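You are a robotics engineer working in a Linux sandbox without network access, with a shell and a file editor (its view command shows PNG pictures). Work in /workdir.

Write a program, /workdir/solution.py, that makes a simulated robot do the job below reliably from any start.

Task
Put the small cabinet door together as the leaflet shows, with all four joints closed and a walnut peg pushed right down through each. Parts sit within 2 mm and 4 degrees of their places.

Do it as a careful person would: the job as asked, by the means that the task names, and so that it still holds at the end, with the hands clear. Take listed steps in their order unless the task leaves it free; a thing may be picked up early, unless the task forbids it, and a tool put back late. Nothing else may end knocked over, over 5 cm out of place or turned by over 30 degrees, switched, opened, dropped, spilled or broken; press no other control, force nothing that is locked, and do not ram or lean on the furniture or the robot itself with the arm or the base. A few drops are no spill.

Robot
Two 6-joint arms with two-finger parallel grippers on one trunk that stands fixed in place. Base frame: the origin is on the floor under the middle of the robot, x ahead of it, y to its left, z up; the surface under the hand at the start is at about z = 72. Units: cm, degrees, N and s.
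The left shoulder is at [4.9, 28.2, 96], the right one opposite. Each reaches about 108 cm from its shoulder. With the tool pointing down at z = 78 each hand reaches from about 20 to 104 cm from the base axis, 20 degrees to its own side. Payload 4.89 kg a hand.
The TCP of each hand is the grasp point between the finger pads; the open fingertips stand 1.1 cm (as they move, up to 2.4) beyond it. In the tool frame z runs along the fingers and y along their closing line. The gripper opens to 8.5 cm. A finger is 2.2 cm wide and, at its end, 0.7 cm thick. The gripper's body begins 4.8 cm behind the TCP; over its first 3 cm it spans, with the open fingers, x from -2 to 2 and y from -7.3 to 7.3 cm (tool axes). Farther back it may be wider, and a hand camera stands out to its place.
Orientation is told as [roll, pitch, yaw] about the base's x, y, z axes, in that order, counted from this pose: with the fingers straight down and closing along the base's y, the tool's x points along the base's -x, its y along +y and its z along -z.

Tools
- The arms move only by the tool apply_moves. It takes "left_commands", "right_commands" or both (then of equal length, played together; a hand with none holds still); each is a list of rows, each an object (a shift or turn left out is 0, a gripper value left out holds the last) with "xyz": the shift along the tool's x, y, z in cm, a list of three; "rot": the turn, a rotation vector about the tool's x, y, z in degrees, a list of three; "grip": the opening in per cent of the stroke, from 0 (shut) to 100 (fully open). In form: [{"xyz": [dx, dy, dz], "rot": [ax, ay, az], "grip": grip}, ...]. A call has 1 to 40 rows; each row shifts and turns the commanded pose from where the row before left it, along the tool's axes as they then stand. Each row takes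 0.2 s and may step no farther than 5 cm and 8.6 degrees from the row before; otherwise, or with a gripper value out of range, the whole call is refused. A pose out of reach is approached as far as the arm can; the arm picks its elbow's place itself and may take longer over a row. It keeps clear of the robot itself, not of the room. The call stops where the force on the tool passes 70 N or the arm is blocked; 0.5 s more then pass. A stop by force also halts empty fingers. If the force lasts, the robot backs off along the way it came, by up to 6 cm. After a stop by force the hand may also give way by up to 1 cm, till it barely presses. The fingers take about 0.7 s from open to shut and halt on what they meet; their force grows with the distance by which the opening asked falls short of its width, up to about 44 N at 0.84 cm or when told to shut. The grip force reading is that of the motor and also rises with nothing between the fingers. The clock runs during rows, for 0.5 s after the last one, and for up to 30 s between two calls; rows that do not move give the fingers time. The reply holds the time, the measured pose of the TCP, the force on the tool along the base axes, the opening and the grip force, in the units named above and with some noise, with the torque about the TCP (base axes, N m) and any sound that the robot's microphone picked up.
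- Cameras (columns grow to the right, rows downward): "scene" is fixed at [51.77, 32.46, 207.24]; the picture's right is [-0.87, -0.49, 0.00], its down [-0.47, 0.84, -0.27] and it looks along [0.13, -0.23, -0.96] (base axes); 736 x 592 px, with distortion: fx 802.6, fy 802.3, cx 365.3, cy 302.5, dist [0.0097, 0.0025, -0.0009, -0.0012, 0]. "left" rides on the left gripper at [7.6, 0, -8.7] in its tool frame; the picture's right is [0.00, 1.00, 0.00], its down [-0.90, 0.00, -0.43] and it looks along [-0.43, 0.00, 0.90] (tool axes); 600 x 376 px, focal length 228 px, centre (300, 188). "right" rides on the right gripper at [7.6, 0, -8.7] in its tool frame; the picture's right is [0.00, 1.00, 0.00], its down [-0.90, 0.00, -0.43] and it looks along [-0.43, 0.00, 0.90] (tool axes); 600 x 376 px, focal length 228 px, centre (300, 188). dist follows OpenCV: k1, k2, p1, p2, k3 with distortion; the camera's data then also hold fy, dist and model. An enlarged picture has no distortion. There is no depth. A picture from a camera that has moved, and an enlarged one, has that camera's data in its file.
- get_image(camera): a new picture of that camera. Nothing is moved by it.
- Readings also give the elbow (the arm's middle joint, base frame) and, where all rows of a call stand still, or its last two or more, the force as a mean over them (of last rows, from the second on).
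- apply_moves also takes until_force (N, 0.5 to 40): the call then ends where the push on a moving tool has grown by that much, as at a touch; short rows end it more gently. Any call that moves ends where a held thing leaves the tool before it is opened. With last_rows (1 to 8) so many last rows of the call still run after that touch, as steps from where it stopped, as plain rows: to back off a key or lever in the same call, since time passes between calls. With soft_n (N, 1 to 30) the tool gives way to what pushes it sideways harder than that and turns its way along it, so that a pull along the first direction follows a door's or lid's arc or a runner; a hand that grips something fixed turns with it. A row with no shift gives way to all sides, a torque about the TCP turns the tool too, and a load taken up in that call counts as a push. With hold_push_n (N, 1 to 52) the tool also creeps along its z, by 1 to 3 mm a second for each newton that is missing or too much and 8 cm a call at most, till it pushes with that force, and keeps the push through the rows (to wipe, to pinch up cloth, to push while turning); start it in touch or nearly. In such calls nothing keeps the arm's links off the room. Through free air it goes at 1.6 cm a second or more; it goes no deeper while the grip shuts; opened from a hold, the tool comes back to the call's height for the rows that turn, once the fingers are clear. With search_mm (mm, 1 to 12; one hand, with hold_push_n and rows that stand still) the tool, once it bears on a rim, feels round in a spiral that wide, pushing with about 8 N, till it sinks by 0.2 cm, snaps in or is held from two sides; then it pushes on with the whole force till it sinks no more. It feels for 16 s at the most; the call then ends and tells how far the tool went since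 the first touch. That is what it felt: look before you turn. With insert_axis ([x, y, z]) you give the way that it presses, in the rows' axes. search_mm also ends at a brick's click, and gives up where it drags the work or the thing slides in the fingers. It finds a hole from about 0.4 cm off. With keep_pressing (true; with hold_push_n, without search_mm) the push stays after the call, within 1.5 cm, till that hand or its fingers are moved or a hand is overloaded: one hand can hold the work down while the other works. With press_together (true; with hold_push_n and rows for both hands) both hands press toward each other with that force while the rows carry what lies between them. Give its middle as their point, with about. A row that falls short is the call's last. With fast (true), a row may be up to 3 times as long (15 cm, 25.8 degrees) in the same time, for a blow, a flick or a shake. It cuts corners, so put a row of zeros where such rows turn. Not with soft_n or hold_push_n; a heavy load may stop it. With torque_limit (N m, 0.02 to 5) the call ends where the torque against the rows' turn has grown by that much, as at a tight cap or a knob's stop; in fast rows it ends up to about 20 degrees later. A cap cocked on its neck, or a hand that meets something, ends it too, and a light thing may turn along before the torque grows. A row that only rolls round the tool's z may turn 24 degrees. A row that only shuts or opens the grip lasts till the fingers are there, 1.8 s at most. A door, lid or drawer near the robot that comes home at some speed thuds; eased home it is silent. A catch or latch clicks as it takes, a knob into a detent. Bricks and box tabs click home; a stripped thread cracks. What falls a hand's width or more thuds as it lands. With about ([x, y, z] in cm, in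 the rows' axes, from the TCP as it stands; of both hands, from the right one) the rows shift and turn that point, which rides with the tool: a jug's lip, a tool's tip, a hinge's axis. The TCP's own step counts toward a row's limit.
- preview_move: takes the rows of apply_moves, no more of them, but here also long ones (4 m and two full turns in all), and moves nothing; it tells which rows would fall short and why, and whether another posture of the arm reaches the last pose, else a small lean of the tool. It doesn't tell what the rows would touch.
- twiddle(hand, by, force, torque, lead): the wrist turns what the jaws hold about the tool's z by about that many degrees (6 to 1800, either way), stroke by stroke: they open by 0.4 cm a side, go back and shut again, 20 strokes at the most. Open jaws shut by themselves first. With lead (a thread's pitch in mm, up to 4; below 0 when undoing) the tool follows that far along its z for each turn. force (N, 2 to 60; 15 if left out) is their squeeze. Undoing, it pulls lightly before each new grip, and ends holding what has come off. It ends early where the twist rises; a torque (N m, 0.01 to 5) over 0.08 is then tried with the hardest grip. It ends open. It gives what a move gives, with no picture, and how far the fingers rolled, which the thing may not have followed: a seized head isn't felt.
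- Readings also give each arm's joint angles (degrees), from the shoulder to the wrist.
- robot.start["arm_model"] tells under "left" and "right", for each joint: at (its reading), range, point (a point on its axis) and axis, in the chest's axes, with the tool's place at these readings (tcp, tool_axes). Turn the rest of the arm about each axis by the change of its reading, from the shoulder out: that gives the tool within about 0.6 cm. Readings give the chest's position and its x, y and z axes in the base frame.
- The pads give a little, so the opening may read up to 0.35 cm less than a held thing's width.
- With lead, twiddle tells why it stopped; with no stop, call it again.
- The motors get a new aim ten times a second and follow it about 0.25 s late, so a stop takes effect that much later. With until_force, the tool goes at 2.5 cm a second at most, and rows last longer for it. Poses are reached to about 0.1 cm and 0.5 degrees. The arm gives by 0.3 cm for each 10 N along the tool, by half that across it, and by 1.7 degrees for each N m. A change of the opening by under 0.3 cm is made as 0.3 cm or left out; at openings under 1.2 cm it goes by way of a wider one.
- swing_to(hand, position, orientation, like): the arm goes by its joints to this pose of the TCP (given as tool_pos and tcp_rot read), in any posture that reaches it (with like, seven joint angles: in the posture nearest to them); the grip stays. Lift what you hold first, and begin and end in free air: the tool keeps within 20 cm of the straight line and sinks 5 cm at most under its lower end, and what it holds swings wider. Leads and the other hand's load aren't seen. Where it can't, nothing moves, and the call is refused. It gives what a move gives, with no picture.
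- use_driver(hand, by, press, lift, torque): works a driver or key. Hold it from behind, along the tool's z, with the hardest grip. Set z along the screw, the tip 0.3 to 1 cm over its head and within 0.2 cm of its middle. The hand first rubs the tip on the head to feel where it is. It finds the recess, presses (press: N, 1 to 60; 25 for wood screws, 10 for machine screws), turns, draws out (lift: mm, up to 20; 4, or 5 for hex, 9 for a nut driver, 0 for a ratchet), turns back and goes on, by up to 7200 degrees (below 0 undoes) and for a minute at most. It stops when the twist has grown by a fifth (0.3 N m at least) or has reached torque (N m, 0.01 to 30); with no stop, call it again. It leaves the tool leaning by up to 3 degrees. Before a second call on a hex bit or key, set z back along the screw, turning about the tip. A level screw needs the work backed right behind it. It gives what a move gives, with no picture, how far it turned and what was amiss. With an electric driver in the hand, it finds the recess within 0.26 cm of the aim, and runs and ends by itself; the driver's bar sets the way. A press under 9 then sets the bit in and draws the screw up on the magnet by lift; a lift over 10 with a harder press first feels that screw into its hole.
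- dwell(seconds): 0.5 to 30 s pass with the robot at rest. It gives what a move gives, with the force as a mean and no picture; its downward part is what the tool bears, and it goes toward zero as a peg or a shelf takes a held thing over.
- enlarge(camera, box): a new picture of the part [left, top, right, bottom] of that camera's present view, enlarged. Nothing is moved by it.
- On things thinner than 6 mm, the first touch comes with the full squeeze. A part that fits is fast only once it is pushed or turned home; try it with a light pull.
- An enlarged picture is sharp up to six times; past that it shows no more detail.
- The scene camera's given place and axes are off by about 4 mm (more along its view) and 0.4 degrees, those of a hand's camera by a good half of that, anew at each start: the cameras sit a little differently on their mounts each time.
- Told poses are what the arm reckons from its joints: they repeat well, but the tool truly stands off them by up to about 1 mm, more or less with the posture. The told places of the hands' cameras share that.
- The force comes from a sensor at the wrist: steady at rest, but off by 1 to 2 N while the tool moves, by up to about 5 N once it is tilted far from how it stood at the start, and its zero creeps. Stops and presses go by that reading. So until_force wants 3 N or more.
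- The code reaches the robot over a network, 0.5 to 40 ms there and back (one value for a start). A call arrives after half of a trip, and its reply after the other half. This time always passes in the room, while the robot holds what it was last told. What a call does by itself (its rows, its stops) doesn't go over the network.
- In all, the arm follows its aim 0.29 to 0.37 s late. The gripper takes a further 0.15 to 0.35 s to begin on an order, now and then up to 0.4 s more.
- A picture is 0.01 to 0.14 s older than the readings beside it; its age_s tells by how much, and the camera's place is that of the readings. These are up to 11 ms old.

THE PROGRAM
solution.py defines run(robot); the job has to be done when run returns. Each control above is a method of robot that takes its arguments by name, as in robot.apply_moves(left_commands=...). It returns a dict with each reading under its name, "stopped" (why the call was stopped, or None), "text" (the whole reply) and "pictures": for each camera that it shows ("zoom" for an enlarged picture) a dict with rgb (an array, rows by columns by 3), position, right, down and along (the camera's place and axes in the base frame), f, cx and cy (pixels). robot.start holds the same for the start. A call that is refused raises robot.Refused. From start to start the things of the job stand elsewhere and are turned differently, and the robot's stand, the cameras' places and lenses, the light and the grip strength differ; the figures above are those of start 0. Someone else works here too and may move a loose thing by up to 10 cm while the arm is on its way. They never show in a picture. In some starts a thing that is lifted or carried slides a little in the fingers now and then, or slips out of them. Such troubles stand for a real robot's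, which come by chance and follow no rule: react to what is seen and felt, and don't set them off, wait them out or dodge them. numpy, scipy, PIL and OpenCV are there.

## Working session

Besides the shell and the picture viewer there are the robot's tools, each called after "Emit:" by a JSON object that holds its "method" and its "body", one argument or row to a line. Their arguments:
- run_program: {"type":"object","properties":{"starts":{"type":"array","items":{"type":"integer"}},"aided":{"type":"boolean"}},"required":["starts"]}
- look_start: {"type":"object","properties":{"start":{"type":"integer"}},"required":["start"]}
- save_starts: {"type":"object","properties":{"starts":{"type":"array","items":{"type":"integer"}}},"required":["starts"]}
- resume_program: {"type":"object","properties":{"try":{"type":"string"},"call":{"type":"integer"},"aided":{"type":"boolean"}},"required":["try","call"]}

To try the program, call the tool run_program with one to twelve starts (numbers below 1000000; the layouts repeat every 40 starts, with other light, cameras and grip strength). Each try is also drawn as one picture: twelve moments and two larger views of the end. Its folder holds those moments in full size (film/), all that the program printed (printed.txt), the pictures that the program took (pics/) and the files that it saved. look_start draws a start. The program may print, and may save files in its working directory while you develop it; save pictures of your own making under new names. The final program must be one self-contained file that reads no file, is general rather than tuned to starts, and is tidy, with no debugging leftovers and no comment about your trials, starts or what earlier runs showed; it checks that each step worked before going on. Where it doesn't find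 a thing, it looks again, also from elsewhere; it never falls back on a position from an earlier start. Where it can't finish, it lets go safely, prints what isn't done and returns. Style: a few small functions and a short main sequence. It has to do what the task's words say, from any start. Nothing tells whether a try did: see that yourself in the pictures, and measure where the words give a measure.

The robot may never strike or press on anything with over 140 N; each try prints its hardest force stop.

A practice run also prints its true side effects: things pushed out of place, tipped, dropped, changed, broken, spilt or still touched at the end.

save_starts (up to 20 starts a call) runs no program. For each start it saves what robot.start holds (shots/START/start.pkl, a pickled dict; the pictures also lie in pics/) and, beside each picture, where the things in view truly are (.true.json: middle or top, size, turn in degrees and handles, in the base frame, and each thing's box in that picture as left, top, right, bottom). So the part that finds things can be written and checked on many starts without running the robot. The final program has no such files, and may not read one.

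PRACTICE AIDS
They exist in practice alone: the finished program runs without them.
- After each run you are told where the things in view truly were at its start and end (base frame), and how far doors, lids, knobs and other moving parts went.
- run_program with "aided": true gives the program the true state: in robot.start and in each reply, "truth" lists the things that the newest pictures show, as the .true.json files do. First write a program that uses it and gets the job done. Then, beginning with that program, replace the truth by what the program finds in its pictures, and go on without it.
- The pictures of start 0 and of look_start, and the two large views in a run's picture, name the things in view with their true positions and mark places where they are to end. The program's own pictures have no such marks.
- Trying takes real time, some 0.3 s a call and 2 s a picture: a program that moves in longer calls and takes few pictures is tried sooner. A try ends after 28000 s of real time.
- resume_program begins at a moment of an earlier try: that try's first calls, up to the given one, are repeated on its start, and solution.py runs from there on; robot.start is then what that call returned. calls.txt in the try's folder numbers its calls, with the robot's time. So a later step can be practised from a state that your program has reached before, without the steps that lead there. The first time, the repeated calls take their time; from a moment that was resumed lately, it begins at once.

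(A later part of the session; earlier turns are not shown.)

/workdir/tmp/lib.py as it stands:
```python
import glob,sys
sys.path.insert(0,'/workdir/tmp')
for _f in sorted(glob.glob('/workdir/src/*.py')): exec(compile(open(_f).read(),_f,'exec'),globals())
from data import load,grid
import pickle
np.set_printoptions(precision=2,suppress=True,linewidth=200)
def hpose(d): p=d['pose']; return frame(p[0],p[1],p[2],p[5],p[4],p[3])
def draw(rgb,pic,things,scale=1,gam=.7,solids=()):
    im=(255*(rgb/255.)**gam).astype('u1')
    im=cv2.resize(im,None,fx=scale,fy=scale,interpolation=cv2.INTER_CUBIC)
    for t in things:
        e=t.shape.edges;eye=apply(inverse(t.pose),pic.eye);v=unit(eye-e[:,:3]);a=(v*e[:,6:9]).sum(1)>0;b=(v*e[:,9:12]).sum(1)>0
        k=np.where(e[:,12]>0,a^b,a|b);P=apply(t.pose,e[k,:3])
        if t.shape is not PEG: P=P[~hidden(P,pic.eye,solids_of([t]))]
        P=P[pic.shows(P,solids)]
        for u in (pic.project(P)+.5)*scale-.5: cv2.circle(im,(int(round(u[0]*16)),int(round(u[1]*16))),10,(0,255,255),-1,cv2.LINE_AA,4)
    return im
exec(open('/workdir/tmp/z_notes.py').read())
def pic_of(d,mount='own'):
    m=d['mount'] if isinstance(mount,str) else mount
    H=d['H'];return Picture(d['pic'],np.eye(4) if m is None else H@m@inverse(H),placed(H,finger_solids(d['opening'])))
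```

```bash
cd /workdir; cat src/f_bench.py src/g_handle.py
```

```text
# ---------------------------------------------------------------- the bench, and getting about over it

TOP = spanned((0, 200), (-150, 150), (0, BENCH - 0.2))      # a little low, since fingertips may all but touch it
WALL_AND_SHELF = [spanned((-90, 90), (39, 60), (0, 90)), spanned((-52, 52), (21, 40), (55, 70)),
                  spanned((-52, 52), (31, 40), (43, 55))]
NEAR_EDGE = spanned((-90, 90), (-90, -26), (-1, 3))
SIDESTEPS = [(0, 0)] + [(-length * np.cos(angle), length * np.sin(angle))
                        for length in (16, 7) for angle in np.radians(range(0, 360, 45))]
STEEP = ((0, 17), (0, 28), (-15, 36), (-25, 46), (-38, 58))     # the hand's pitch, and the lean of its gaze
SLANTED = ((0, 40), (-15, 45), (-30, 52))
FIRST_LOOK = ((57, 20, 109, 0), (68, 20, 107, -25)), ((-30, -16), (-24, 6), (-4, -8)), (0, 30, -30), 36
SECOND_LOOK = ((64, 6, 104, -12), (62, 36, 104, -15)), ((-44, -8), (-14, -24), (-12, -4), (-10, 6)), (-60, 60, -30, 30, 0), 30


class Bench:
    def __init__(self, robot):
        self.hands = [Hand(robot, "left"), Hand(robot, "right")]
        self.fence = self.leaflet = None
        self.loose = []             # parts, pegs and the peg block
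        self.door = []              # the parts that are fitted, in their order
        self.pegs = {}              # the pegs that are set, by joint
        self.pressed = set()        # the joints whose pegs were felt to be right down

    def things(self):
        fixed = [thing for thing in (self.fence, self.leaflet) if thing]
        return fixed + self.door + list(self.pegs.values()) + self.loose

    def obstacles(self, *leave_out):
        solids = [TOP] + solids_of(self.things(), *leave_out)
        if self.leaflet:
            solids += placed(self.fence.pose, WALL_AND_SHELF)
            solids += [(pose, half + 0.7) for pose, half in solids_of([self.leaflet])]
        return solids

    def at_fence(self):
        """The place of the first stile."""
        return frame(z=0.9 - FENCE.half[2]) @ self.fence.pose @ frame(y=-FENCE.half[1] - STILE.half[1])

    def origin(self):
        return self.door[0].pose if self.door else self.at_fence()


def nearest_hand(bench, pose):
    return min(bench.hands, key=lambda hand: apart(hand.rest, pose))


def raised(pose, height):
    return frame(z=max(0, height - pose[2, 3])) @ pose


def poses_along(hand, way):
    return [way[0]] + [pose for a, b in zip(way, way[1:]) for pose in hand.between(a, b, 2.0)]


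def way_is_free(hand, way, obstacles):
    poses = poses_along(hand, way)
    if not all(hand.reaches(pose, 81.2, 174) for pose in poses[1:]):
        return False
    load = solids_of([hand.load]) if hand.load else []
    return clearance([s for pose in poses for s in hand.solids(pose, hand.opening) + placed(pose, load)],
                     obstacles) > 1.2


def way_cost(bench, hand, way):
    """A little for its length, and more for each stretch on which the load is over other things or near the edge."""
    cost = 0.15 * sum(apart(a, b) for a, b in zip(way, way[1:]))
    if hand.load:
        below = solids_of(bench.things()) + placed(bench.fence.pose, [NEAR_EDGE])
        for pose in poses_along(hand, way):
            pose = pose @ hand.load.pose
            cost += 2 * (clearance(placed(frame(z=MIDDLE - pose[2, 3]) @ pose, hand.load.shape.solids), below) < 1)
    return cost


def travel(bench, hand, goal):
    """Go to the goal by a low and free way, and feel the way down to it. Returns whether it met something."""
    for other in bench.hands:
        if other is not hand and bench.leaflet and goal is not hand.rest and apart(other.pose, other.rest) > 1:
            travel(bench, other, other.rest)
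    sidesteps = SIDESTEPS if hand.load and apart(hand.pose, goal) > 3 else SIDESTEPS[:2]
    choices, obstacles = [], bench.obstacles()
    for out, back in itertools.product(sidesteps, repeat=2):
        way = [hand.pose] + [frame(*s) @ pose for s, pose in ((out, hand.pose), (back, goal)) if any(s)] + [goal]
        cost = way_cost(bench, hand, way)
        choices += [(cost + 0.6 * height, height, way) for height in (76, 78, 80, 82, 85, 89, 95)]
    for _, height, way in sorted(choices, key=lambda choice: choice[0]):
        way = [raised(pose, height) for pose in way]
        if way_is_free(hand, way, obstacles):
            if hand.load: note('way', hand.load.shape.name, height, len(way), way_cost(bench, hand, way) - 0.15 * sum(apart(a, b) for a, b in zip(way, way[1:])), way_cost(bench, hand, [way[0], way[-1]]) - 0.15 * apart(way[0], way[-1]), sum(apart(a, b) for a, b in zip(way, way[1:])))
            if hand.move(*way):
                raise Setback("the hand was stopped on its way")
            return way[-1][2, 3] > goal[2, 3] and hand.move(goal, step=0.3, until_force=5)
    raise Setback("there is no free way for the hand")


def fits(hand, pose, opening, obstacles, margin):
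    return hand.reaches(pose) and clearance(hand.solids(pose, opening), obstacles) > margin


def viewpoint(bench, hand, target, yaw, distance, gazes=STEEP, turns=(0, 30, -30, 60, -60, 100, -100, 140, -140, 180)):
    """A pose from which the hand's camera sees the target, facing as near to the yaw as it can."""
    obstacles = bench.obstacles()
    for turn, (pitch, lean) in itertools.product(turns, gazes):
        eye = frame(*target, yaw + turn, -lean) @ frame(z=distance, pitch=lean + pitch)
        pose = eye @ frame(*-CAMERA)
        if fits(hand, pose, WIDE, obstacles, 1.6) and not hidden([target], eye[:3, 3], solids_of([bench.leaflet]))[0]:
            return pose
    return None


def look(bench, hand, pose, points=None):
    if pose is None:
        raise Setback("there is no place to look from")
    travel(bench, hand, pose)
    hand.grip(WIDE)
    return hand.picture(points)


def outline(things, margin):
    return np.vstack([apply(thing.pose, CORNERS * (thing.shape.half + margin)) for thing in things])


def overview(bench, stations, spots, turns, distance):
    """Pictures from above and, once the fence is known, of spots around it from closer by."""
    pictures = []
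    for hand in bench.hands:
        pictures += [look(bench, hand, frame(x, y * hand.sign, z, pitch=pitch)) for x, y, z, pitch in stations]
        for x, y in spots if bench.leaflet else ():
            target = apply(bench.fence.pose, (x * hand.sign, y, 0))
            pose = viewpoint(bench, hand, target, hand.arm(frame(*target))[0], distance, STEEP[1:], turns)
            pictures += [look(bench, hand, pose)] if pose is not None else []
    return pictures


def take_stock(bench, pictures):
    """Find the fence, the leaflet and everything that is loose. Returns whether nothing is missing."""
    fence = find_fence(pictures)
    leaflet = fence and find_leaflet(pictures, fence)
    if not leaflet:
        return False
    bench.fence, bench.leaflet, bench.loose = fence, leaflet, []
    allowed = region(fence.pose, (-59, 59), (-35, 34))
    wanted = [slot.shape for slot in SLOTS[len(bench.door):]] + [PANEL] + [PEG] * (4 - len(bench.pegs))
    for shape in wanted:
        finder = find_peg if shape is PEG else functools.partial(find_part, shape)
        thing = finder(pictures, bench.things(), allowed)
        bench.loose += [thing] if thing else []
    note_survey(bench)
    return len(bench.loose) == len(wanted)


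def survey(bench):
    pictures = overview(bench, *FIRST_LOOK)
    if not take_stock(bench, pictures):
        take_stock(bench, pictures + overview(bench, *SECOND_LOOK))
    if not bench.leaflet:
        raise Setback("the fence or the leaflet is not to be seen")


def presence(thing, pictures, solids):
    """At what share of its visible corners the thing's material shows."""
    spots = np.vstack([CORNERS[1::2] * (half - (0.5, 0.5, 0)) for _, half in thing.shape.solids])
    if thing.shape is PEG:
        spots = [(0, 0, z) for z in np.linspace(-1.2, 1.2, 9)]
    points, values = apply(thing.pose, spots), []
    for picture in pictures:
        visible = picture.shows(points, [(pose, half + 0.2) for pose, half in solids])
        values += list(likeness(picture.at(points), thing.shape.material)[visible] > 0.3)
    note('there', thing.shape.name, np.array(values))
    return np.mean(values) if len(values) > 1 else 0.0


def track(bench, thing, pictures, doubt):
    """Bring the thing's pose up to date. Returns whether it is about where it was thought to be."""
    solids = solids_of(bench.things(), thing)
    freedom = peg_freedom(thing.pose) if thing.shape is PEG else FLAT * (1, 1, 1, 1, 1, 6 / thing.shape.half.max())
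    pose, support = fit(thing.shape, thing.pose, pictures, doubt * freedom, solids)
    note('track', thing.shape.name, support, offset(pose, thing.pose))
    needed = 0.45 if thing.shape is PEG or thing in bench.door[1:] else 0.7
    if support < 0.4 or presence(Thing(thing.shape, pose), pictures, solids) < needed:
        return False
    thing.pose = pose
    return True


def calibrate(bench, hand):
    """Find how the camera sits on its mount from views of one part from both sides and two heights."""
    parts = [thing for thing in bench.loose if thing.shape is not PEG]
    parts.sort(key=lambda part: apart(part.pose, hand.rest) - 8 * part.shape.half.max())
    for part, skew in itertools.product(parts, (0, 25, -25, 50, -50)):
        stations = [part.pose @ frame(yaw=turn + skew) @ frame(1, side, height) for turn, side, height in
                    ((90, 0, 26), (90, 6, 10), (90, -6, 10), (-90, 6, 10), (-90, -6, 10), (-90, 0, 26))]
        if all(fits(hand, pose, WIDE, bench.obstacles(), 1.6) for pose in stations):
            views = [(look(bench, hand, pose, outline([part], 1.5)), hand.pose) for pose in stations]
            hand.mount = mount_correction(part, views, solids_of(bench.things(), part))
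            return
    raise Setback("there is no part to check the camera on")


def mount_correction(part, views, solids):
    """The shift and turn of the camera that makes all views, each (picture, hand's pose), agree on the part."""
    def mount(values):
        return frame(*CAMERA) @ frame(*values[:6]) @ frame(*-CAMERA)

    def apparent(values, hand):
        return hand @ inverse(hand @ mount(values)) @ part.pose @ frame(values[6], values[7], 0, values[8])

    def misfit(values, seen):
        errors = [((picture.project(apply(apparent(values, hand), points)) - pixels) * across).sum(1)
                  for picture, hand, points, across, pixels in seen]
        return np.concatenate([*errors, values[:6] * (4, 4, 4, 10, 10, 10)])

    values = np.zeros(9)
    for doubt in (0.5, 0.25, 0.1):
        seen = []
        for picture, hand in views:
            pose = fit(part.shape, apparent(values, hand), [picture], doubt * np.array([1, 1, 0.7, 0, 0, 3]), solids)[0]
            pose = fit(part.shape, pose, [picture], (0.05, 0.05, 0.1, 0.3, 0.3, 0.3), solids)[0]
            points, across = visible_edges(part.shape, pose, picture, solids)
            seen.append((picture, hand, points, across, picture.project(apply(pose, points))))
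        values = least_squares(misfit, values, loss="soft_l1", args=[seen]).x
    note('mount', part.shape.name, values, np.sqrt(np.mean(misfit(values, seen) ** 2)))
    if np.sqrt(np.mean(misfit(values, seen) ** 2)) > 0.9:
        raise Setback("the views of the %s do not agree" % part.shape.name)
    return mount(values)


# ---------------------------------------------------------------- picking and placing

Grasp = collections.namedtuple("Grasp", "cost pose width opening")      # pose: the hand's, in the thing's frame


def corner_drop(pitch):
    """How far a corner of the fingertips lies below their middle when the hand leans."""
    return 1.1 * abs(np.sin(np.radians(pitch)))


def part_grasps(shape):
    """Grasps across the part's width: deep, upright and in the middle at best."""
    width, length = sorted(2 * shape.solids[0][1][:2])
    spots = [0] + [side * share * (length / 2 - 1.2) for share in (0.4, 0.8) for side in (-1, 1)]
    depths = [(0.35, 2.0, 0), (0.35, 0.9, 1)] + [(0.85, 0.6, 2), (1.35, 1.2, 4), (1.35, 0.5, 5)] * (shape is not PANEL)
    pitches = (0, -12, 12, -25, 25, -35, 35)
    for spot, turn, pitch, (height, play, cost) in itertools.product(spots, (0, 180), pitches, depths):
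        tips = frame(spot, 0, height - 0.9 + corner_drop(pitch) * (height < 0.5 or 0.5), turn, pitch)
        yield Grasp(cost + 0.4 * abs(spot) + abs(pitch) / 8 + (pitch > 0),
                    frame(yaw=90 * (shape is RAIL)) @ tips @ frame(z=fingertip(width)), width, width + play)


def peg_grasps(pose):
    """Grasps by the peg's top. One that lies is taken aslant, so that a quarter turn stands it up."""
    lift = frame(z=fingertip(0.95))
    if upright(pose):
        return [Grasp(abs(pitch) / 6 + (opening < 3), frame(0, 0, 0.4 + corner_drop(pitch) / 2, turn, pitch) @ lift,
                      0.95, opening)
                for turn in range(0, 360, 30) for pitch in (0, -12, -25, -36, -45, 36, 50) for opening in (3.0, 1.8)]
    return [Grasp((65 - pitch) / 6, frame(roll=end) @ frame(-0.42, 0, 0.9, pitch=pitch) @ frame(x=1.1) @ lift, 0.95, 2.6)
            for end in (0, 180) for pitch in (65, 58)]


def rescue_grasps():
    """Grasps from above on a lying peg: across it, or by its two ends."""
    across = [(abs(along) + (opening < 2), frame(along, yaw=turn), 0.95, opening)
              for turn in (0, 180) for along in (0, -0.9, 0.9, -1.6, 1.6) for opening in (2.6, 1.6)]
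    by_ends = [(1 + 2 * abs(side) + abs(skew) / 12, frame(y=side, yaw=turn + skew), 3.2, 4.4)
               for turn in (90, -90) for side in (0, -0.4, 0.4, -0.8, 0.8) for skew in (0, -12, 12, -24, 24)]
    return [Grasp(cost - pitch / 6, frame(-0.42, pitch=90) @ tips @ frame(z=corner_drop(pitch), pitch=pitch)
                  @ frame(z=fingertip(width)), width, opening)
            for cost, tips, width, opening in across + by_ends for pitch in (0, -14)]


def strain(hand, pose):
    """A small cost for a long reach and a twisted wrist."""
    return np.linalg.norm(pose[:3, 3] - hand.shoulder) / 25 + (hand.arm(pose)[1] / 140) ** 2


def holds(bench, thing, ignored=(), grasps=None):
    """The ways (cost, hand, grasp) to take the thing where it is, the best first."""
    obstacles = bench.obstacles(thing, *ignored)
    grasps = grasps or (peg_grasps(thing.pose) if thing.shape is PEG else part_grasps(thing.shape))
    pose = frame(z=0 if upright(thing.pose) else 0.2) @ thing.pose      # the fingertips may touch what a peg lies on
    ways = [(grasp.cost + strain(hand, pose @ grasp.pose), hand, grasp)
            for grasp, hand in itertools.product(grasps, bench.hands)
            if fits(hand, pose @ grasp.pose, grasp.opening, obstacles, 0.08 + 0.05 * grasp.opening / grasp.width)]
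    return sorted(ways, key=lambda way: way[0])


def plan(bench, thing, goals, ways):
    """The best (hand, grasp, goal) to bring the thing to one of the goals, or None."""
    obstacles = bench.obstacles(thing)
    choices = [(cost + strain(hand, goal @ grasp.pose), hand, grasp, goal)
               for (cost, hand, grasp), goal in itertools.product(ways, goals)]
    for _, hand, grasp, goal in sorted(choices, key=lambda choice: choice[0]):
        if hand.reaches(goal @ grasp.pose, 79) and fits(hand, goal @ grasp.pose, grasp.width + RELEASE, obstacles, 0.1):
            return hand, grasp, goal
    return None


def find_again(bench, hand, thing, yaw, doubt=0.25):
    """Look closely at the thing from where it is about to be taken and, if need be, from the side."""
    for turn in (0, 45 * hand.sign):
        pose = viewpoint(bench, hand, thing.pose[:3, 3], yaw + turn, 16 + 0.6 * thing.shape.half.max())
        if track(bench, thing, [look(bench, hand, pose, outline([thing], 6 * doubt))], doubt):
            return
    raise Setback("the %s is not where it was" % thing.shape.name)


def settle(hand, goal):
    for _ in range(2):
        miss = inverse(goal) @ hand.pose
        if np.linalg.norm(miss[:3, 3]) > 0.05 or abs(miss[:3, :3] - np.eye(3)).max() > 0.005:
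            hand.move(goal, until_force=5)
    note('settled', (inverse(goal) @ hand.pose)[:3, 3], offset(hand.pose, goal)[2])


def take(bench, hand, thing, grasp):
    goal = thing.pose @ grasp.pose
    hand.grip(grasp.opening)
    if travel(bench, hand, goal) and hand.pose[2, 3] > goal[2, 3] + 0.25:
        raise Setback("the fingers met something on the way to the %s" % thing.shape.name)
    settle(hand, goal)
    hand.squeeze(grasp.width)
    note('took', thing.shape.name, hand.opening)
    if abs(hand.opening - grasp.width + 0.1) > 0.3:
        hand.grip(grasp.opening)
        raise Setback("the fingers missed the %s" % thing.shape.name)
    miss = inverse(goal) @ hand.pose
    centred = goal @ frame(y=miss[1, 3], yaw=yaw_of(miss)) @ inverse(grasp.pose)
    if thing.shape is PEG:
        centred = centred @ frame(yaw=yaw_of(grasp.pose))
    hand.load, hand.pickup = Thing(thing.shape, inverse(hand.pose) @ centred), centred
    bench.loose.remove(thing)


def see_load(hand, picture):
    """Find how the held thing lies in the fingers: as it was taken, or slid between the pads."""
    shape, axes = hand.load.shape, abs(hand.load.pose[:3, :3].T)
    fits = [fit(shape, hand.pose @ hand.load.pose, [picture], np.r_[axes @ shift, axes @ turn])
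            for shift, turn in (((0.15, 0.08, 0.02), (0.3, 0.3, 0.1)),
                                ((0.5, 0.08, 0.4), (0.3, 15 / shape.half.max(), 0.1)))]
    for p, s in fits: note('held', shape.name, s, (inverse(hand.pose) @ p)[:3, 3] - hand.load.pose[:3, 3], Rotation.from_matrix((inverse(hand.pose @ hand.load.pose) @ p)[:3, :3]).as_rotvec(degrees=True), picture.n)
    pose, support = fits[shape is not PEG and fits[1][1] > fits[0][1] + 0.12]
    if support < 0.3:
        raise Setback("the %s does not lie well in the fingers" % shape.name)
    hand.load.pose = inverse(hand.pose) @ pose


def let_go(bench, hand, thing):
    """Open the fingers and enter the thing where it has been left."""
    pose, hand.load = hand.pose @ hand.load.pose, None
    if upright(pose):
        thing.pose = frame(*pose[:2, 3], BENCH + thing.shape.half[2], yaw_of(pose))
    else:
        thing.pose = lying_peg(*pose[:2, 3], yaw_of(pose @ frame(pitch=90)))
    bench.loose.append(thing)
    hand.grip(hand.opening + RELEASE)


def fetch(bench, thing, hand, grasp, goal):
    """Take the thing. Returns the goal, turned as the hand has come to hold a round thing."""
    note('FETCH', thing.shape.name, hand.side, 'cost', grasp.cost, thing.pose[:2, 3], '->', goal[:2, 3])
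    find_again(bench, hand, thing, yaw_of(thing.pose @ grasp.pose))
    take(bench, hand, thing, grasp)
    return goal @ frame(yaw=yaw_of(grasp.pose) * (thing.shape is PEG))


def carry(bench, thing, hand, grasp, goal):
    goal = fetch(bench, thing, hand, grasp, goal)
    travel(bench, hand, frame(z=1.5) @ goal @ inverse(hand.load.pose))
    see_load(hand, hand.picture(outline([Thing(thing.shape, hand.pose @ hand.load.pose)], 1.2)))
    down = goal @ inverse(hand.load.pose)
    hand.move(frame(z=1.2) @ down, frame(z=0.03) @ down, step=0.3, until_force=5)
    let_go(bench, hand, thing)


WORKSPACE = spanned((-15, 15), (-18, 2), (-1, 3))


def free_spots(bench, thing):
    """Poses on the bare bench, clear of the door's place and of other things, the nearest first."""
    taken = solids_of(bench.things(), thing) + placed(bench.at_fence(), [WORKSPACE])
    turns = (0,) if thing.shape is PEG else (0, 30, -30, 60, -60, 90)
    spots = [frame(*apply(bench.at_fence(), (x, y, 0))[:2], BENCH + thing.shape.half[2], yaw_of(thing.pose) + turn)
             for x in range(-45, 46, 3) for y in range(-27, 1, 3) for turn in turns]
    spots.sort(key=lambda spot: apart(spot, thing.pose) + abs(offset(spot, thing.pose)[2]) / 20)
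    for margin, spot in itertools.product((3.2, 2.2), spots):
        corners = apply(inverse(bench.fence.pose) @ spot, CORNERS * thing.shape.half)
        if (corners[:, 1].min() > -32.5 and apart(spot, thing.pose) > 4
                and any(hand.reaches(frame(*spot[:3, 3], 0), 76) for hand in bench.hands)
                and clearance(placed(spot, thing.shape.solids), taken) > margin):
            yield spot


def alike(shape, pose):
    """The poses in which a thing of that shape looks the same."""
    if shape is PEG:
        return [pose @ frame(yaw=turn, roll=end) for turn in range(0, 360, 30) for end in (0, 180)]
    return [pose, pose @ frame(yaw=180)] if shape is PANEL else [pose]


def direct_plan(bench, thing, goal):
    ways = [way for way in holds(bench, thing) if way[2].cost < 6] if upright(thing.pose) else []
    return plan(bench, thing, alike(thing.shape, goal), ways)


def shift(bench, thing, onward=None):
    """Carry the thing to a free spot, best one from which it can go onward. Returns whether that could be done."""
    ways, choice = holds(bench, thing)[:24], None
    for spot in itertools.islice(free_spots(bench, thing), 150 * bool(ways)):
        option = plan(bench, thing, alike(PEG if thing.shape is PEG else PANEL, spot), ways)
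        choice = option or choice
        if option and (onward is None or direct_plan(bench, Thing(thing.shape, spot), onward)):
            break
    if choice:
        carry(bench, thing, *choice)
    return bool(choice)


def rescue(bench, peg):
    """Lay in the open a peg that cannot be stood up from where it lies. Returns whether that could be done."""
    ways = holds(bench, peg, grasps=rescue_grasps())[:24]
    for spot in itertools.islice(free_spots(bench, peg), 40 * bool(ways)):
        goals = [lying_peg(*spot[:2, 3], yaw) for yaw in range(0, 360, 30)]
        choice = plan(bench, peg, [goal for goal in goals if len(holds(bench, Thing(PEG, goal), [peg])) > 3], ways)
        if choice:
            carry(bench, peg, *choice)
            return True
    return False


def awkwardness(bench, part, pose):
    """How hard the part would be to take at that pose."""
    ways = holds(bench, Thing(part.shape, pose), [part])
    tightness = max(0, 2.5 - clearance(placed(pose, part.shape.solids), solids_of(bench.things(), part)))
    return tightness + (ways[0][0] if ways else apart(pose, frame(*nearest_hand(bench, pose).shoulder)))


def helpful_slides(bench, part):
    """Shifts along the bench by which the part touches nothing and gets easier to take, the best first."""
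    others, slides = solids_of(bench.things(), part), []
    gap, now = min(1.0, clearance(solids_of([part]), others) - 0.05), awkwardness(bench, part, part.pose)
    for length, angle in itertools.product((5, 11, 17), np.radians(yaw_of(bench.fence.pose) + np.arange(0, 360, 10))):
        way = [frame(d * np.cos(angle), d * np.sin(angle)) for d in range(1, length + 1, 2)]
        if clearance([solid for step in way for solid in placed(step @ part.pose, part.shape.solids)], others) > gap:
            slides.append((awkwardness(bench, part, way[-1] @ part.pose), way[-1]))
    return [slide for cost, slide in sorted(slides, key=lambda pair: pair[0]) if cost < now - 1]


def rub(bench, hand, part, touch, slide):
    """Press the shut fingertips on the part's top and draw it along the bench."""
    hand.grip(0)
    travel(bench, hand, frame(z=-0.2) @ touch)
    hand.move(frame(z=-0.35) @ touch, slide @ frame(z=-0.35) @ touch, step=0.5, until_force=35)
    note('rubbed', hand.force, hand.pose[:3, 3] - (slide @ touch)[:3, 3])
    part.pose = frame(*(hand.pose - touch)[:2, 3]) @ part.pose
    hand.move(frame(z=3) @ hand.pose)


def drag(bench, part):
    """Draw nearer a part that lies too far off to be taken, best by its middle. Returns whether that could be done."""
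    hand, obstacles, slides = nearest_hand(bench, part.pose), bench.obstacles(part), helpful_slides(bench, part)
    heading, top = hand.arm(part.pose)[0], max((half for _, half in part.shape.solids), key=lambda half: half[2])
    near_end = part.pose[:2, :2] @ np.clip(apply(inverse(part.pose), hand.shoulder), -top, top)[:2]
    for slide, share, pitch in itertools.product(slides, (0, 0.25, 0.5, 0.8), (-15, -25, -33, -40, -47)):
        touch = frame(*share * near_end - 0.7 * unit(slide[:2, 3]), top[2], heading, pitch) @ frame(1.1, 0, fingertip(0))
        start = frame(*part.pose[:3, 3]) @ touch
        if all(fits(hand, pose, 0, obstacles, 0.4) for pose in (start, slide @ start)):
            note('DRAG', part.shape.name, hand.side, share, pitch, part.pose[:2, 3], slide[:2, 3])
            find_again(bench, hand, part, heading)
            rub(bench, hand, part, frame(*part.pose[:3, 3]) @ touch, slide)
            find_again(bench, hand, part, heading, 0.7)
            return True
    return False


def fingertips_on(bench, thing):
    """A hand, and its pose with the shut fingertips on the middle of the thing's top."""
    top = frame(*apply(thing.pose, (0, 0, thing.shape.half[2])))
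    obstacles = bench.obstacles(thing)
    for pitch, hand in itertools.product((0, -12, -25), sorted(bench.hands, key=lambda h: apart(h.pose, top))):
        touch = top @ frame(yaw=hand.arm(top)[0], pitch=pitch) @ frame(z=fingertip(0))
        if fits(hand, touch, 0, obstacles, 0.2):
            return hand, touch
    raise Setback("the fingers cannot get at the top of the %s" % thing.shape.name)


def set_aside(bench, thing, onward=None):
    """Move the thing into the open; if it is hemmed in, move a neighbour instead."""
    gaps = {other: clearance(solids_of([other]), solids_of([thing])) for other in bench.loose}
    near = [other for other in sorted(gaps, key=gaps.get) if other is not thing and other.shape is not BLOCK and gaps[other] < 8]
    if shift(bench, thing, onward):
        return
    if not upright(thing.pose) and rescue(bench, thing):
        return
    if thing.shape is not PEG and not holds(bench, thing, near) and drag(bench, thing):
        return
    if not any(shift(bench, other) for other in near):
        raise Setback("the %s cannot be moved" % thing.shape.name)


def plan_for(bench, thing, goal):
    """A plan to bring the thing to the goal; it is set down in the open first if need be."""
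    for _ in range(6):
        choice = direct_plan(bench, thing, goal)
        if choice:
            return choice
        set_aside(bench, thing, goal)
    raise Setback("no way is found to bring the %s to its place" % thing.shape.name)
```

```bash
cd /workdir; cat src/h_door.py src/i_pegs.py src/j_main.py; cat tmp/mk.sh tmp/z_notes.py tmp/z_wrap.py
```

```text
# ---------------------------------------------------------------- the door

# A part is put down `entry` cm short of its place, slid in the fingers until `held` cm short, then pushed home.
Slot = collections.namedtuple("Slot", "name shape pose entry held")
SLOTS = [Slot("first stile", STILE, frame(), 3.0, None),
         Slot("left rail", RAIL, frame(-9.6, -4), 3.8, -0.3),
         Slot("right rail", RAIL, frame(9.6, -4, yaw=180), 3.8, -0.3),
         Slot("panel", PANEL, frame(0, -4), 9.0, 2.7),
         Slot("second stile", STILE, frame(0, -8, yaw=180), 3.9, 1.75)]
JOINTS = [(stile, hole) for stile in (0, 4) for hole in STILE_HOLES]
HOLE_FLOOR = BENCH + 0.3
DOOR_AREA = spanned((-14.5, 14.5), (-12.5, 1.7), (-1, 3))


def place_of(bench, slot, short=0.0):
    return bench.origin() @ frame(y=-short) @ slot.pose


def peg_place(bench, joint):
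    """The pose of a peg that is pushed right down through the joint."""
    stile, hole = JOINTS[joint]
    return frame(*apply(bench.door[stile].pose, hole)[:2], HOLE_FLOOR + PEG.half[2])


def misplacement(bench, slot, part):
    """How far the part is to the side of its place, short of it, and turned."""
    x, y, yaw = offset(part.pose, bench.origin()) - offset(slot.pose, np.eye(4))
    return x, -y, wrap(yaw, 180 if slot.shape is PANEL else 360)


def in_lane(bench, slot, part):
    side, short, turn = misplacement(bench, slot, part)
    return abs(side) < 1.5 and -0.5 < short < slot.entry + 1.5 and abs(turn) < 8


def clear_way(bench, slot, part):
    """Set aside whatever lies where the door will be, or in the lane by which the part goes in."""
    half = slot.shape.half + (2.7 if slot.shape is RAIL else 1.5, 3.0, 1)
    way = placed(bench.origin(), [DOOR_AREA]) + [(place_of(bench, slot, slot.entry), half)]
    for _ in range(12):
        blockers = [thing for thing in bench.loose if thing is not part and thing.shape is not BLOCK
                    and clearance(solids_of([thing]), way) < 0]
        if not blockers:
            return
        set_aside(bench, min(blockers, key=lambda thing: thing.shape is not PEG))


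def groove_darkness(rail, picture, solids):
    return darkness(rail, [(1.9, y, 0.1) for y in (-1.6, -0.8, 0, 0.8, 1.6)], [(0, 0, 0.5), (0, 0, -0.7)],
                    [picture], solids)


def find_groove(bench, rail):
    """Look at a rail's sides and turn its pose so that the groove faces +x."""
    for _ in range(2):
        seen = {}
        for turn in (0, 180):
            yaw = yaw_of(rail.pose) + turn + 180
            views = [(hand, viewpoint(bench, hand, rail.pose[:3, 3], yaw, 20, SLANTED, (0, 25, -25, 45, -45)))
                     for hand in sorted(bench.hands, key=lambda hand: apart(hand.rest, rail.pose))]
            for hand, pose in [view for view in views if view[1] is not None][:1]:
                picture = look(bench, hand, pose, outline([rail], 1.5))
                if not track(bench, rail, [picture], 0.25):
                    raise Setback("the rail is not where it was")
                seen[turn] = groove_darkness(rail.pose @ frame(yaw=turn), picture, solids_of(bench.things(), rail))
        note('groove', seen)
        lead = seen.get(0, 0.15) - seen.get(180, 0.15)
        if abs(lead) > 0.12:
            rail.pose = rail.pose @ frame(yaw=180 * (lead < 0))
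            return
        set_aside(bench, rail)
    raise Setback("the rail's groove is not to be seen")


def inspect(bench, hand, part=None):
    """Look at the door, and at the part that lies before it. A part that has left the door counts as loose again."""
    unseen = bench.door + [part] * bool(part)
    fitted = {thing: (slot, misplacement(bench, slot, thing)[1]) for slot, thing in zip(SLOTS[1:], bench.door[1:])}
    points = outline(unseen + [Thing(STILE, bench.origin())], 1.2)
    target = (points.min(0) + points.max(0)) / 2
    for turn, doubt in ((90, 0.25), (45, 0.4), (135, 0.6)):
        picture = look(bench, hand, viewpoint(bench, hand, target, yaw_of(bench.origin()) + turn, 24), points)
        for thing in list(unseen):
            if thing in fitted:
                thing.pose = place_of(bench, *fitted[thing])
            if track(bench, thing, [picture], 0.12 if thing in fitted else doubt):
                unseen.remove(thing)
        if not unseen:
            for joint, peg in bench.pegs.items():
                peg.pose = peg_place(bench, joint)
            note_door(bench, part)
            return
    while bench.door and bench.door[-1] in unseen and not bench.pegs:
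        bench.door.pop()
    raise Setback("a %s of the door is not where it was" % unseen[0].shape.name)


def slide_in(bench, slot, part):
    """Line the part up with its joints and slide it into them along the bench, if the fingers can get at it."""
    twin = min(alike(slot.shape, np.eye(4)), key=lambda t: abs(offset(part.pose, place_of(bench, slot) @ t)[2]))
    ways = [way for way in holds(bench, part) if abs(way[2].pose[:2, 3]).max() < 1.3]
    choice = plan(bench, part, [place_of(bench, slot, slot.held) @ twin], ways)
    if not choice:
        return
    hand, grasp, _ = choice
    inspect(bench, hand, part)
    take(bench, hand, part, grasp)
    entry, near, end = (place_of(bench, slot, short) @ twin @ inverse(hand.load.pose)
                        for short in (slot.entry, slot.entry - 0.8, slot.held))
    hand.move(entry, step=0.4, until_force=25)
    hand.move(near, step=0.4, until_force=5)
    settle(hand, near)
    hand.move(end, step=0.15, until_force=12)
    note('slid', slot.name, hand.side, grasp.cost, (inverse(end) @ hand.pose)[:3, 3], hand.force)
    let_go(bench, hand, part)


def push(bench, slot, part, side=0.0):
    """Push the part toward the fence with the sides of the fingers, until it stops."""
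    opening = 0.0 if slot.shape is RAIL or side else 8.0
    rear = bench.origin() @ frame(*offset(part.pose, bench.origin())[:2]) @ frame(side, -slot.shape.half[1])
    distance = misplacement(bench, slot, part)[1] - 0.05
    if slot.shape is not PANEL:         # the panel floats in its grooves, all else goes as far as it can
        distance += 0.7 - offset(bench.origin(), bench.at_fence())[1]
    for pitch, hand in itertools.product((0, -10, -20), sorted(bench.hands, key=lambda h: apart(h.rest, rear))):
        start, end = (rear @ frame(0, y - 1.1, -0.6 - pitch / 55, 90, pitch) @ frame(z=fingertip(opening))
                      for y in (-0.8, distance))
        if fits(hand, start, opening, bench.obstacles(), 0.2) and hand.reaches(end):
            hand.move(raised(hand.pose, 80))
            hand.grip(opening)
            if travel(bench, hand, start):
                raise Setback("the fingers met something behind the %s" % slot.name)
            hand.move(end, step=0.12, until_force=14)
            moved = min(offset(hand.pose, start)[0] - 0.8, misplacement(bench, slot, part)[1])
            note('pushed', slot.name, hand.side, pitch, offset(hand.pose, end), hand.force)
            part.pose = bench.origin() @ frame(y=max(moved, 0)) @ inverse(bench.origin()) @ part.pose
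            hand.move(hand.pose @ frame(x=-0.7))
            return hand
    raise Setback("the fingers cannot get behind the %s" % slot.name)


def fault(bench, slot, part):
    """How far the part is from sitting in its place, at the worse of its ends."""
    if slot is SLOTS[0]:        # the measure of all other parts; it need only lie roughly at the fence, as a start
        _, gap, turn = offset(part.pose, bench.at_fence())
        return max(-gap / 2, abs(turn) / 12) if len(bench.door) == 1 else 0.0
    side, short, turn = misplacement(bench, slot, part)
    if slot.shape is PANEL:
        return np.hypot(side, short)
    return short + 9.6 * abs(np.radians(turn)) * (slot.shape is STILE)


def centre_panel(bench, slot, panel):
    """The panel floats in its grooves, and is drawn to their middle."""
    hand, touch = fingertips_on(bench, panel)
    rub(bench, hand, panel, touch, frame(*(place_of(bench, slot) - panel.pose)[:2, 3]))
    return hand


def close_joints(bench, hand):
    """Push until all parts so far are seen to sit in their places."""
    for attempt, tolerance in enumerate((0.12, 0.14, 0.16, 0.18, 0.19)):
        inspect(bench, hand)
        unseated = [(slot, part) for slot, part in zip(SLOTS, bench.door) if fault(bench, slot, part) > tolerance]
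        if not unseated:
            return
        slot, part = min(unseated, key=lambda pair: pair[0].shape is PANEL)
        note('unseated', slot.name, fault(bench, slot, part))
        if slot.shape is PANEL:
            hand = centre_panel(bench, slot, part)
        elif len(bench.door) == len(SLOTS):
            turn = misplacement(bench, SLOTS[-1], bench.door[-1])[2]
            hand = push(bench, SLOTS[-1], bench.door[-1], -9.6 * np.sign(turn) * (attempt > 0))
        else:
            hand = push(bench, slot, part)
    if not bench.pegs:
        bench.door.pop()
    raise Setback("the %s does not go home" % slot.name)


def choose(bench, shape, place):
    """The nearest loose thing of that shape; first of all a peg that has fallen on or by the door."""
    things = [thing for thing in bench.loose if thing.shape is shape]
    if not things:
        raise Setback("no loose %s is to be seen" % shape.name)
    return min(things, key=lambda thing: apart(thing.pose, place)
               - 100 * (shape is PEG and clearance(solids_of([thing]), solids_of(bench.door)) < 2))


def fit_part(bench, slot):
    note('SLOT', slot.name, LOG['time'])
    part = choose(bench, slot.shape, place_of(bench, slot, slot.entry))
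    clear_way(bench, slot, part)
    if slot.shape is RAIL:
        find_groove(bench, part)
    if not in_lane(bench, slot, part):
        carry(bench, part, *plan_for(bench, part, place_of(bench, slot, slot.entry)))
    hand = nearest_hand(bench, part.pose)
    if slot.held is None:
        inspect(bench, hand, part)
    else:
        slide_in(bench, slot, part)
        if misplacement(bench, slot, part)[1] > slot.held + 0.6:
            raise Setback("the %s does not enter" % slot.name)
    if slot.shape is not RAIL:
        hand = push(bench, slot, part)
    bench.loose.remove(part)
    bench.door.append(part)
    close_joints(bench, hand)


# ---------------------------------------------------------------- the pegs

def aim_peg(bench, hand, joint, goal):
    """See the held peg and the hole in one picture; return the hand's pose with the peg right down in the hole."""
    stile = bench.door[JOINTS[joint][0]]
    picture = hand.picture(np.vstack([outline([Thing(PEG, hand.pose @ hand.load.pose)], 0.8),
                                      outline([Thing(PEG, goal)], (2.5, 2.5, 0))]))
    see_load(hand, picture)
    held = Thing(PEG, hand.pose @ hand.load.pose)
    pose, support = fit(STILE, stile.pose, [picture], (0.17, 0.17, 0, 0, 0, 0.1), solids_of(bench.things() + [held], stile))
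    note('hole', support, offset(pose, stile.pose))
    return frame(*apply(pose, JOINTS[joint][1])[:2], goal[2, 3], yaw_of(held.pose)) @ inverse(hand.load.pose)


def sink_peg(hand, down):
    """Lower the peg into its hole by feel. Returns whether it got into the tenon."""
    hand.move(frame(z=1.9) @ down, until_force=5)
    settle(hand, frame(z=1.9) @ down)
    hand.move(frame(z=-0.2) @ down, step=0.1, until_force=6)
    note('sunk', hand.pose[:3, 3] - down[:3, 3], hand.force)
    if 0.2 < hand.pose[2, 3] - down[2, 3] < 1.2:
        hand.move(frame(z=-0.2) @ down, step=0.1, until_force=22)
        note('sunk harder', hand.pose[:3, 3] - down[:3, 3], hand.force)
    return hand.pose[2, 3] - down[2, 3] < 0.8


def press_peg(bench, joint):
    """Press on the peg's top with shut fingers, and feel that it is right down."""
    hand, touch = fingertips_on(bench, bench.pegs[joint])
    travel(bench, hand, frame(z=2) @ touch)
    hand.grip(0)
    for force in (18, 40):
        hand.move(frame(z=-force / 18) @ touch, step=0.12, until_force=force)
        height = hand.pose[2, 3] - touch[2, 3]
        note('pressed', height, hand.force)
        if height < 0.2:
            break
    hand.move(frame(z=2) @ touch)
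    if height < -0.5:
        del bench.pegs[joint]
    if not -0.5 < height < 0.3:
        raise Setback("a peg is not right down in its hole")
    bench.pressed.add(joint)


def set_peg(bench, joint):
    note('PEG', joint, LOG['time'])
    peg = choose(bench, PEG, peg_place(bench, joint))
    hand, grasp, goal = plan_for(bench, peg, peg_place(bench, joint))
    goal = fetch(bench, peg, hand, grasp, goal)
    for _ in range(3):
        travel(bench, hand, goal @ frame(1.3, 0, 2.8) @ inverse(hand.load.pose))
        if sink_peg(hand, aim_peg(bench, hand, joint, goal)):
            break
    else:
        raise Setback("a peg does not enter its hole")
    let_go(bench, hand, peg)
    bench.loose.remove(peg)
    peg.pose, bench.pegs[joint] = peg_place(bench, joint), peg


# ---------------------------------------------------------------- the job

def free_hands(bench):
    """Put back whatever is held and lift the hands off the bench."""
    for hand in bench.hands:
        with contextlib.suppress(Setback):
            if hand.load:
                travel(bench, hand, frame(z=1) @ hand.pickup @ inverse(hand.load.pose))
        if hand.load:
            height, hand.load = (hand.pose @ hand.load.pose)[2, 3] - hand.pickup[2, 3], None
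            hand.move(frame(z=-height) @ hand.pose, step=0.3, until_force=5)
            hand.grip(hand.opening + RELEASE)
        hand.move(raised(hand.pose, 83))


def build(bench):
    if not all(hand.mount is not None for hand in bench.hands):
        survey(bench)
        for hand in bench.hands:
            if hand.mount is None:
                calibrate(bench, hand)
    if bench.door:
        with contextlib.suppress(Setback):
            inspect(bench, nearest_hand(bench, bench.origin()))
    survey(bench)
    while len(bench.door) < len(SLOTS):
        fit_part(bench, SLOTS[len(bench.door)])
    for joint in range(len(JOINTS)):
        if joint not in bench.pegs:
            set_peg(bench, joint)
        if joint not in bench.pressed:
            press_peg(bench, joint)
    close_joints(bench, nearest_hand(bench, bench.origin()))


def still_to_do(bench):
    jobs = ["fitting the " + slot.name for slot in SLOTS[len(bench.door):]]
    jobs += ["pegging joint %d" % (joint + 1) for joint in range(len(JOINTS)) if joint not in bench.pressed]
    return ", ".join(jobs) or "seeing all parts in their places"


def run(robot):
    bench, setbacks = Bench(robot), collections.Counter()
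    while max(setbacks.values(), default=0) < PATIENCE:
        try:
            build(bench)
            print("The door is together and pegged.")
            break
        except (Setback, robot.Refused) as setback:
            print("Setback:", setback)
            setbacks[still_to_do(bench)] += 1
            free_hands(bench)
    else:
        print("Not done:", still_to_do(bench))
    for hand in bench.hands:
        with contextlib.suppress(Setback):
            hand.move(raised(hand.pose, 83))
            travel(bench, hand, hand.rest)


#!/bin/bash
cd /workdir; cat src/*.py tmp/z_notes.py "$@" tmp/z_wrap.py > solution.py; python3 -m pyflakes solution.py 2>/dev/null | head; python3 -c "import solution"; rm -rf __pycache__
def note(*a): print('   .',*[round(float(x),2) if isinstance(x,(float,np.floating)) else x for x in a])
def note_reply(hand,reply):
    if reply['stopped']: print('      STOP',hand.side,reply['stopped'][:70],hand.pose[:3,3],hand.force)
    if 'reach' in reply['text']: print('      REACH',[l for l in reply['text'].split('\n') if 'reach' in l])
    extra=[l for l in reply['text'].split('\n') if any(w in l for w in ('sound','heard','thud','click','slip','left the'))]
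    if extra: print('      TEXT',extra)
    LOG['time']=reply['time']
LOG={'pics':[],'time':0}
def note_picture(hand,data,picture):
    d=dict(data);d['rgb']=cv2.imencode('.png',d['rgb'])[1]
    LOG['pics'].append(dict(side=hand.side,H=hand.pose,opening=hand.opening,mount=hand.mount,pic=d,truth=LOG.get('truth'),time=LOG['time']))
    picture.n=len(LOG['pics'])-1
np.set_printoptions(precision=2,suppress=True,linewidth=200)
NAMES={'stile':'stile','rail':'rail','panel':'panel','peg':'walnut','peg block':'block'}
def true_error(t):
    T=[o for o in LOG.get('all',{}).values() if NAMES.get(t.shape.name,'?') in o['name']]
    if not T: return ''
    o=min(T,key=lambda o:np.hypot(*(o['centre'][:2]-t.pose[:2,3])))
    return np.r_[t.pose[:3,3]-o['centre'],wrap(yaw_of(t.pose)-o['yaw'],360 if t.shape is STILE else 180)*(t.shape is not PEG)]
def note_survey(bench):
    print('SURVEY fence',bench.fence.pose[:2,3],round(yaw_of(bench.fence.pose),2),'leaflet',offset(bench.leaflet.pose,bench.fence.pose))
    for t in bench.loose: print('     ',t.shape.name,t.pose[:3,3],round(yaw_of(t.pose)),true_error(t))
    LOG['all']={}
def note_door(bench,part):
    print('   DOOR',offset(bench.origin(),bench.at_fence()),*[np.array(misplacement(bench,s,p)) for s,p in zip(SLOTS,bench.door+[part]*bool(part))][(1 if bench.door else 0):])
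class Spy:
    def __init__(s,r): s.r=r;s.start=r.start;s.Refused=r.Refused
    def __getattr__(s,k):
        def f(**kw):
            out=getattr(s.r,k)(**kw)
            if k=='enlarge' and 'truth' in out:
                LOG['truth']=out['truth'];LOG.setdefault('all',{}).update({(o['name'],tuple(o['centre'])):o for o in out['truth']})
            return out
        return f
_run=run
def run(robot):
    import pickle,time
    t=time.process_time()
    import contextlib
    try:
        with open('log.txt','w') as f, contextlib.redirect_stdout(f): _run(Spy(robot))
    finally:
        print(''.join(l for l in open('log.txt') if l[:3] in('Set','The','Not')),end='')
        print('cpu',time.process_time()-t,'pictures',len(LOG['pics']),'time',LOG['time'])
        pickle.dump(LOG['pics'],open('data.pkl','wb'))
```

```bash
cd /workdir; cat tmp/t34.py; echo ------; cat tmp/t28.py; echo -----; cat tmp/sub.py; ls runs | tail -15; cat tmp/mkres.py | head -50; cat tmp/x_res.py | cut -c1-200 | head -40
```

```text
from lib import *
O=frame(z=MIDDLE)
walls=placed(O,STILE.solids)+placed(O@SLOTS[2].pose,RAIL.solids)+placed(O@SLOTS[4].pose,STILE.solids)+placed(frame(0,3.2,72.6),FENCE.solids)
def general(thetas,grid,plays,depths):
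    G=[]
    # peg along x; hand yaw theta; offsets along the hand's x
    for th,off,play,depth in itertools.product(thetas,grid,plays,depths):
        t=np.radians(th);pts=np.array([(a,b) for a in np.linspace(-1.35,1.35,28) for b in(-.475,.475)]+[(a,b) for a in(-1.6,1.6) for b in(-.315,0,.315)])
        loc=pts@frame(yaw=th)[:2,:2];k=abs(loc[:,0]-off)<1.2
        if abs(th)<45:
            if abs(off)>1.6*np.cos(t)+.01: continue
        elif abs(off)+1.6*abs(np.cos(t))>.85+ (0.25 if abs(th)!=90 else 0): continue
        lo,hi=loc[k,1].min(),loc[k,1].max()
        for side in (0,) if play<1 else (0,-(play-.6)/2,(play-.6)/2):
            G.append((frame(z=depth,yaw=th)@frame(off,(lo+hi)/2+side,fingertip(hi-lo+play)),hi-lo+play))
    return G
def cover(G,poses,margin):
    ok=[]
    for p in poses: ok.append(any(clearance(placed(p@g,finger_solids(o)[:2]+finger_solids(o)[3:5]),walls)>margin for g,o in G))
    return np.array(ok)
r=np.random.default_rng(0);P=[]
while len(P)<150:
    p=frame(r.uniform(11.9,15),r.uniform(-2.5,1.3),72.475,r.uniform(0,180))
    if clearance(placed(p@frame(pitch=90),PEG.solids),walls)>0: P.append(p)
old=[(frame(pitch=-90)@g.pose,g.opening) for g in rescue_grasps() if g.cost<99]
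old=[(frame(z=.2)@g,o) for g,o in old]
print('old',[cover(old,P,m).mean() for m in(.16,.05)])
for name,G in (('skew',general([0,-15,15,-30,30,90,78,-78,66,-66],[0,.4,-.4,.8,-.8,1.2,-1.2,1.6,-1.6],[.6],[-.22])),
               ('skew40',general([0,-13,13,-26,26,-39,39,90,78,-78,66,-66],[0,.4,-.4,.8,-.8,1.2,-1.2,1.6,-1.6],[.5],[-.22]))):
    c=[cover(G,P,m) for m in(.16,.05,-.1)];print(name,len(G),[x.mean() for x in c])
for p,k in zip(P,c[1]):
    if not k: print(p[:2,3],round(yaw_of(p)))
------
exec(open('/workdir/tmp/sim.py').read().split("if __name__")[0])
# lying pegs around a finished door
def trial(s,k):
    global W
    f,l,th=layout(s);W=dict(fence=f,leaf=l,things=th,calls=0,pics=0,far=0,takes=0)
    b=Bench(R(s));b.fence,b.leaflet=f,l
    for h in b.hands: h.pose=h.rest;h.mount=np.eye(4)
    b.door=[Thing(sl.shape,b.at_fence()@sl.pose) for sl in SLOTS]
    b.loose=[t for t in th if t.shape is BLOCK]
    r=np.random.default_rng(s*100+k)
    for j in range(r.integers(4)): b.pegs[j]=Thing(PEG,peg_place(b,j))
    j=len(b.pegs)
    while 1:
        x,y,yaw=r.uniform(-25,25),r.uniform(-14,8),r.uniform(0,180)
        p=b.origin()@frame(x,y,0,yaw);p=lying_peg(*p[:2,3],yaw_of(p))
        if k%3==0:
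            if abs(x)<11 and -9<y<1:
                p[2,3]+=1.8
                if clearance(placed(p,PEG.solids),solids_of(b.pegs.values()))>0:break
        elif 0<clearance(placed(p,PEG.solids),solids_of(b.things()))<(.15 if k%3==1 else 1.5):break
    peg=Thing(PEG,p);b.loose.append(peg);W['things']=[peg]
    o=io.StringIO();t=time.time()
    with contextlib.redirect_stdout(o):
        try: set_peg(b,j);res='ok'
        except Setback as e: res=str(e)
    print(s,k,np.array([x,y,yaw,p[2,3]]),res,W['takes'],W['far'],round(time.time()-t,1),[l.split()[3:6] for l in o.getvalue().split('\n') if 'FETCH' in l],flush=True)
for s in range(*map(int,sys.argv[1:])):
    for k in range(3): trial(s,k)
-----
def sub(f,a,b):
    f='/workdir/'+f;s=open(f).read();assert s.count(a)==1,(f,a,s.count(a));open(f,'w').write(s.replace(a,b))
def cut(f,a,b,new):
    f='/workdir/'+f;s=open(f).read();i=s.index(a);j=s.index(b,i+1) if b else len(s);open(f,'w').write(s[:i]+new+s[j:])
023_start11
024_start10
025_start22
026_start12
026_start14
026_start17
026_start19
026_start21
026_start22
026_start23
026_start24
026_start25
026_start27
026_start3
026_start4
import pickle,numpy as np
S={}
for s in (10,11,14,17,18,20,22):
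    d=pickle.load(open(f'runs/020_start{s}/state.pkl','rb'));t=float(open(f'runs/020_start{s}/calls.txt').readlines()[-1].split()[1])
    S[t]=dict(mounts=[m.tolist() for m in d['mounts']],fence=d['fence'].tolist(),leaflet=d['leaflet'].tolist(),door=[m.tolist() for m in d['door']])
open('tmp/x_res.py','w').write('STATES=%r\n'%S+'''
_init=Bench.__init__
def init(b,robot):
    _init(b,robot);d=STATES[min(STATES,key=lambda t:abs(t-robot.start['time']))]
    for h,m in zip(b.hands,d['mounts']): h.mount=np.array(m)
    b.fence,b.leaflet=Thing(FENCE,np.array(d['fence'])),Thing(LEAFLET,np.array(d['leaflet']))
    b.door=[Thing(s.shape,np.array(p)) for s,p in zip(SLOTS,d['door'])]
Bench.__init__=init
''')
STATES={753.3: {'mounts': [[[0.9999890066832969, -0.003264295431444309, 0.0033661384240781427, -0.22894302098512664], [0.0032577597894094573, 0.9999928014893027, 0.0019452431033550792, 0.0591751610925

_init=Bench.__init__
def init(b,robot):
    _init(b,robot);d=STATES[min(STATES,key=lambda t:abs(t-robot.start['time']))]
    for h,m in zip(b.hands,d['mounts']): h.mount=np.array(m)
    b.fence,b.leaflet=Thing(FENCE,np.array(d['fence'])),Thing(LEAFLET,np.array(d['leaflet']))
    b.door=[Thing(s.shape,np.array(p)) for s,p in zip(SLOTS,d['door'])]
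Bench.__init__=init
```

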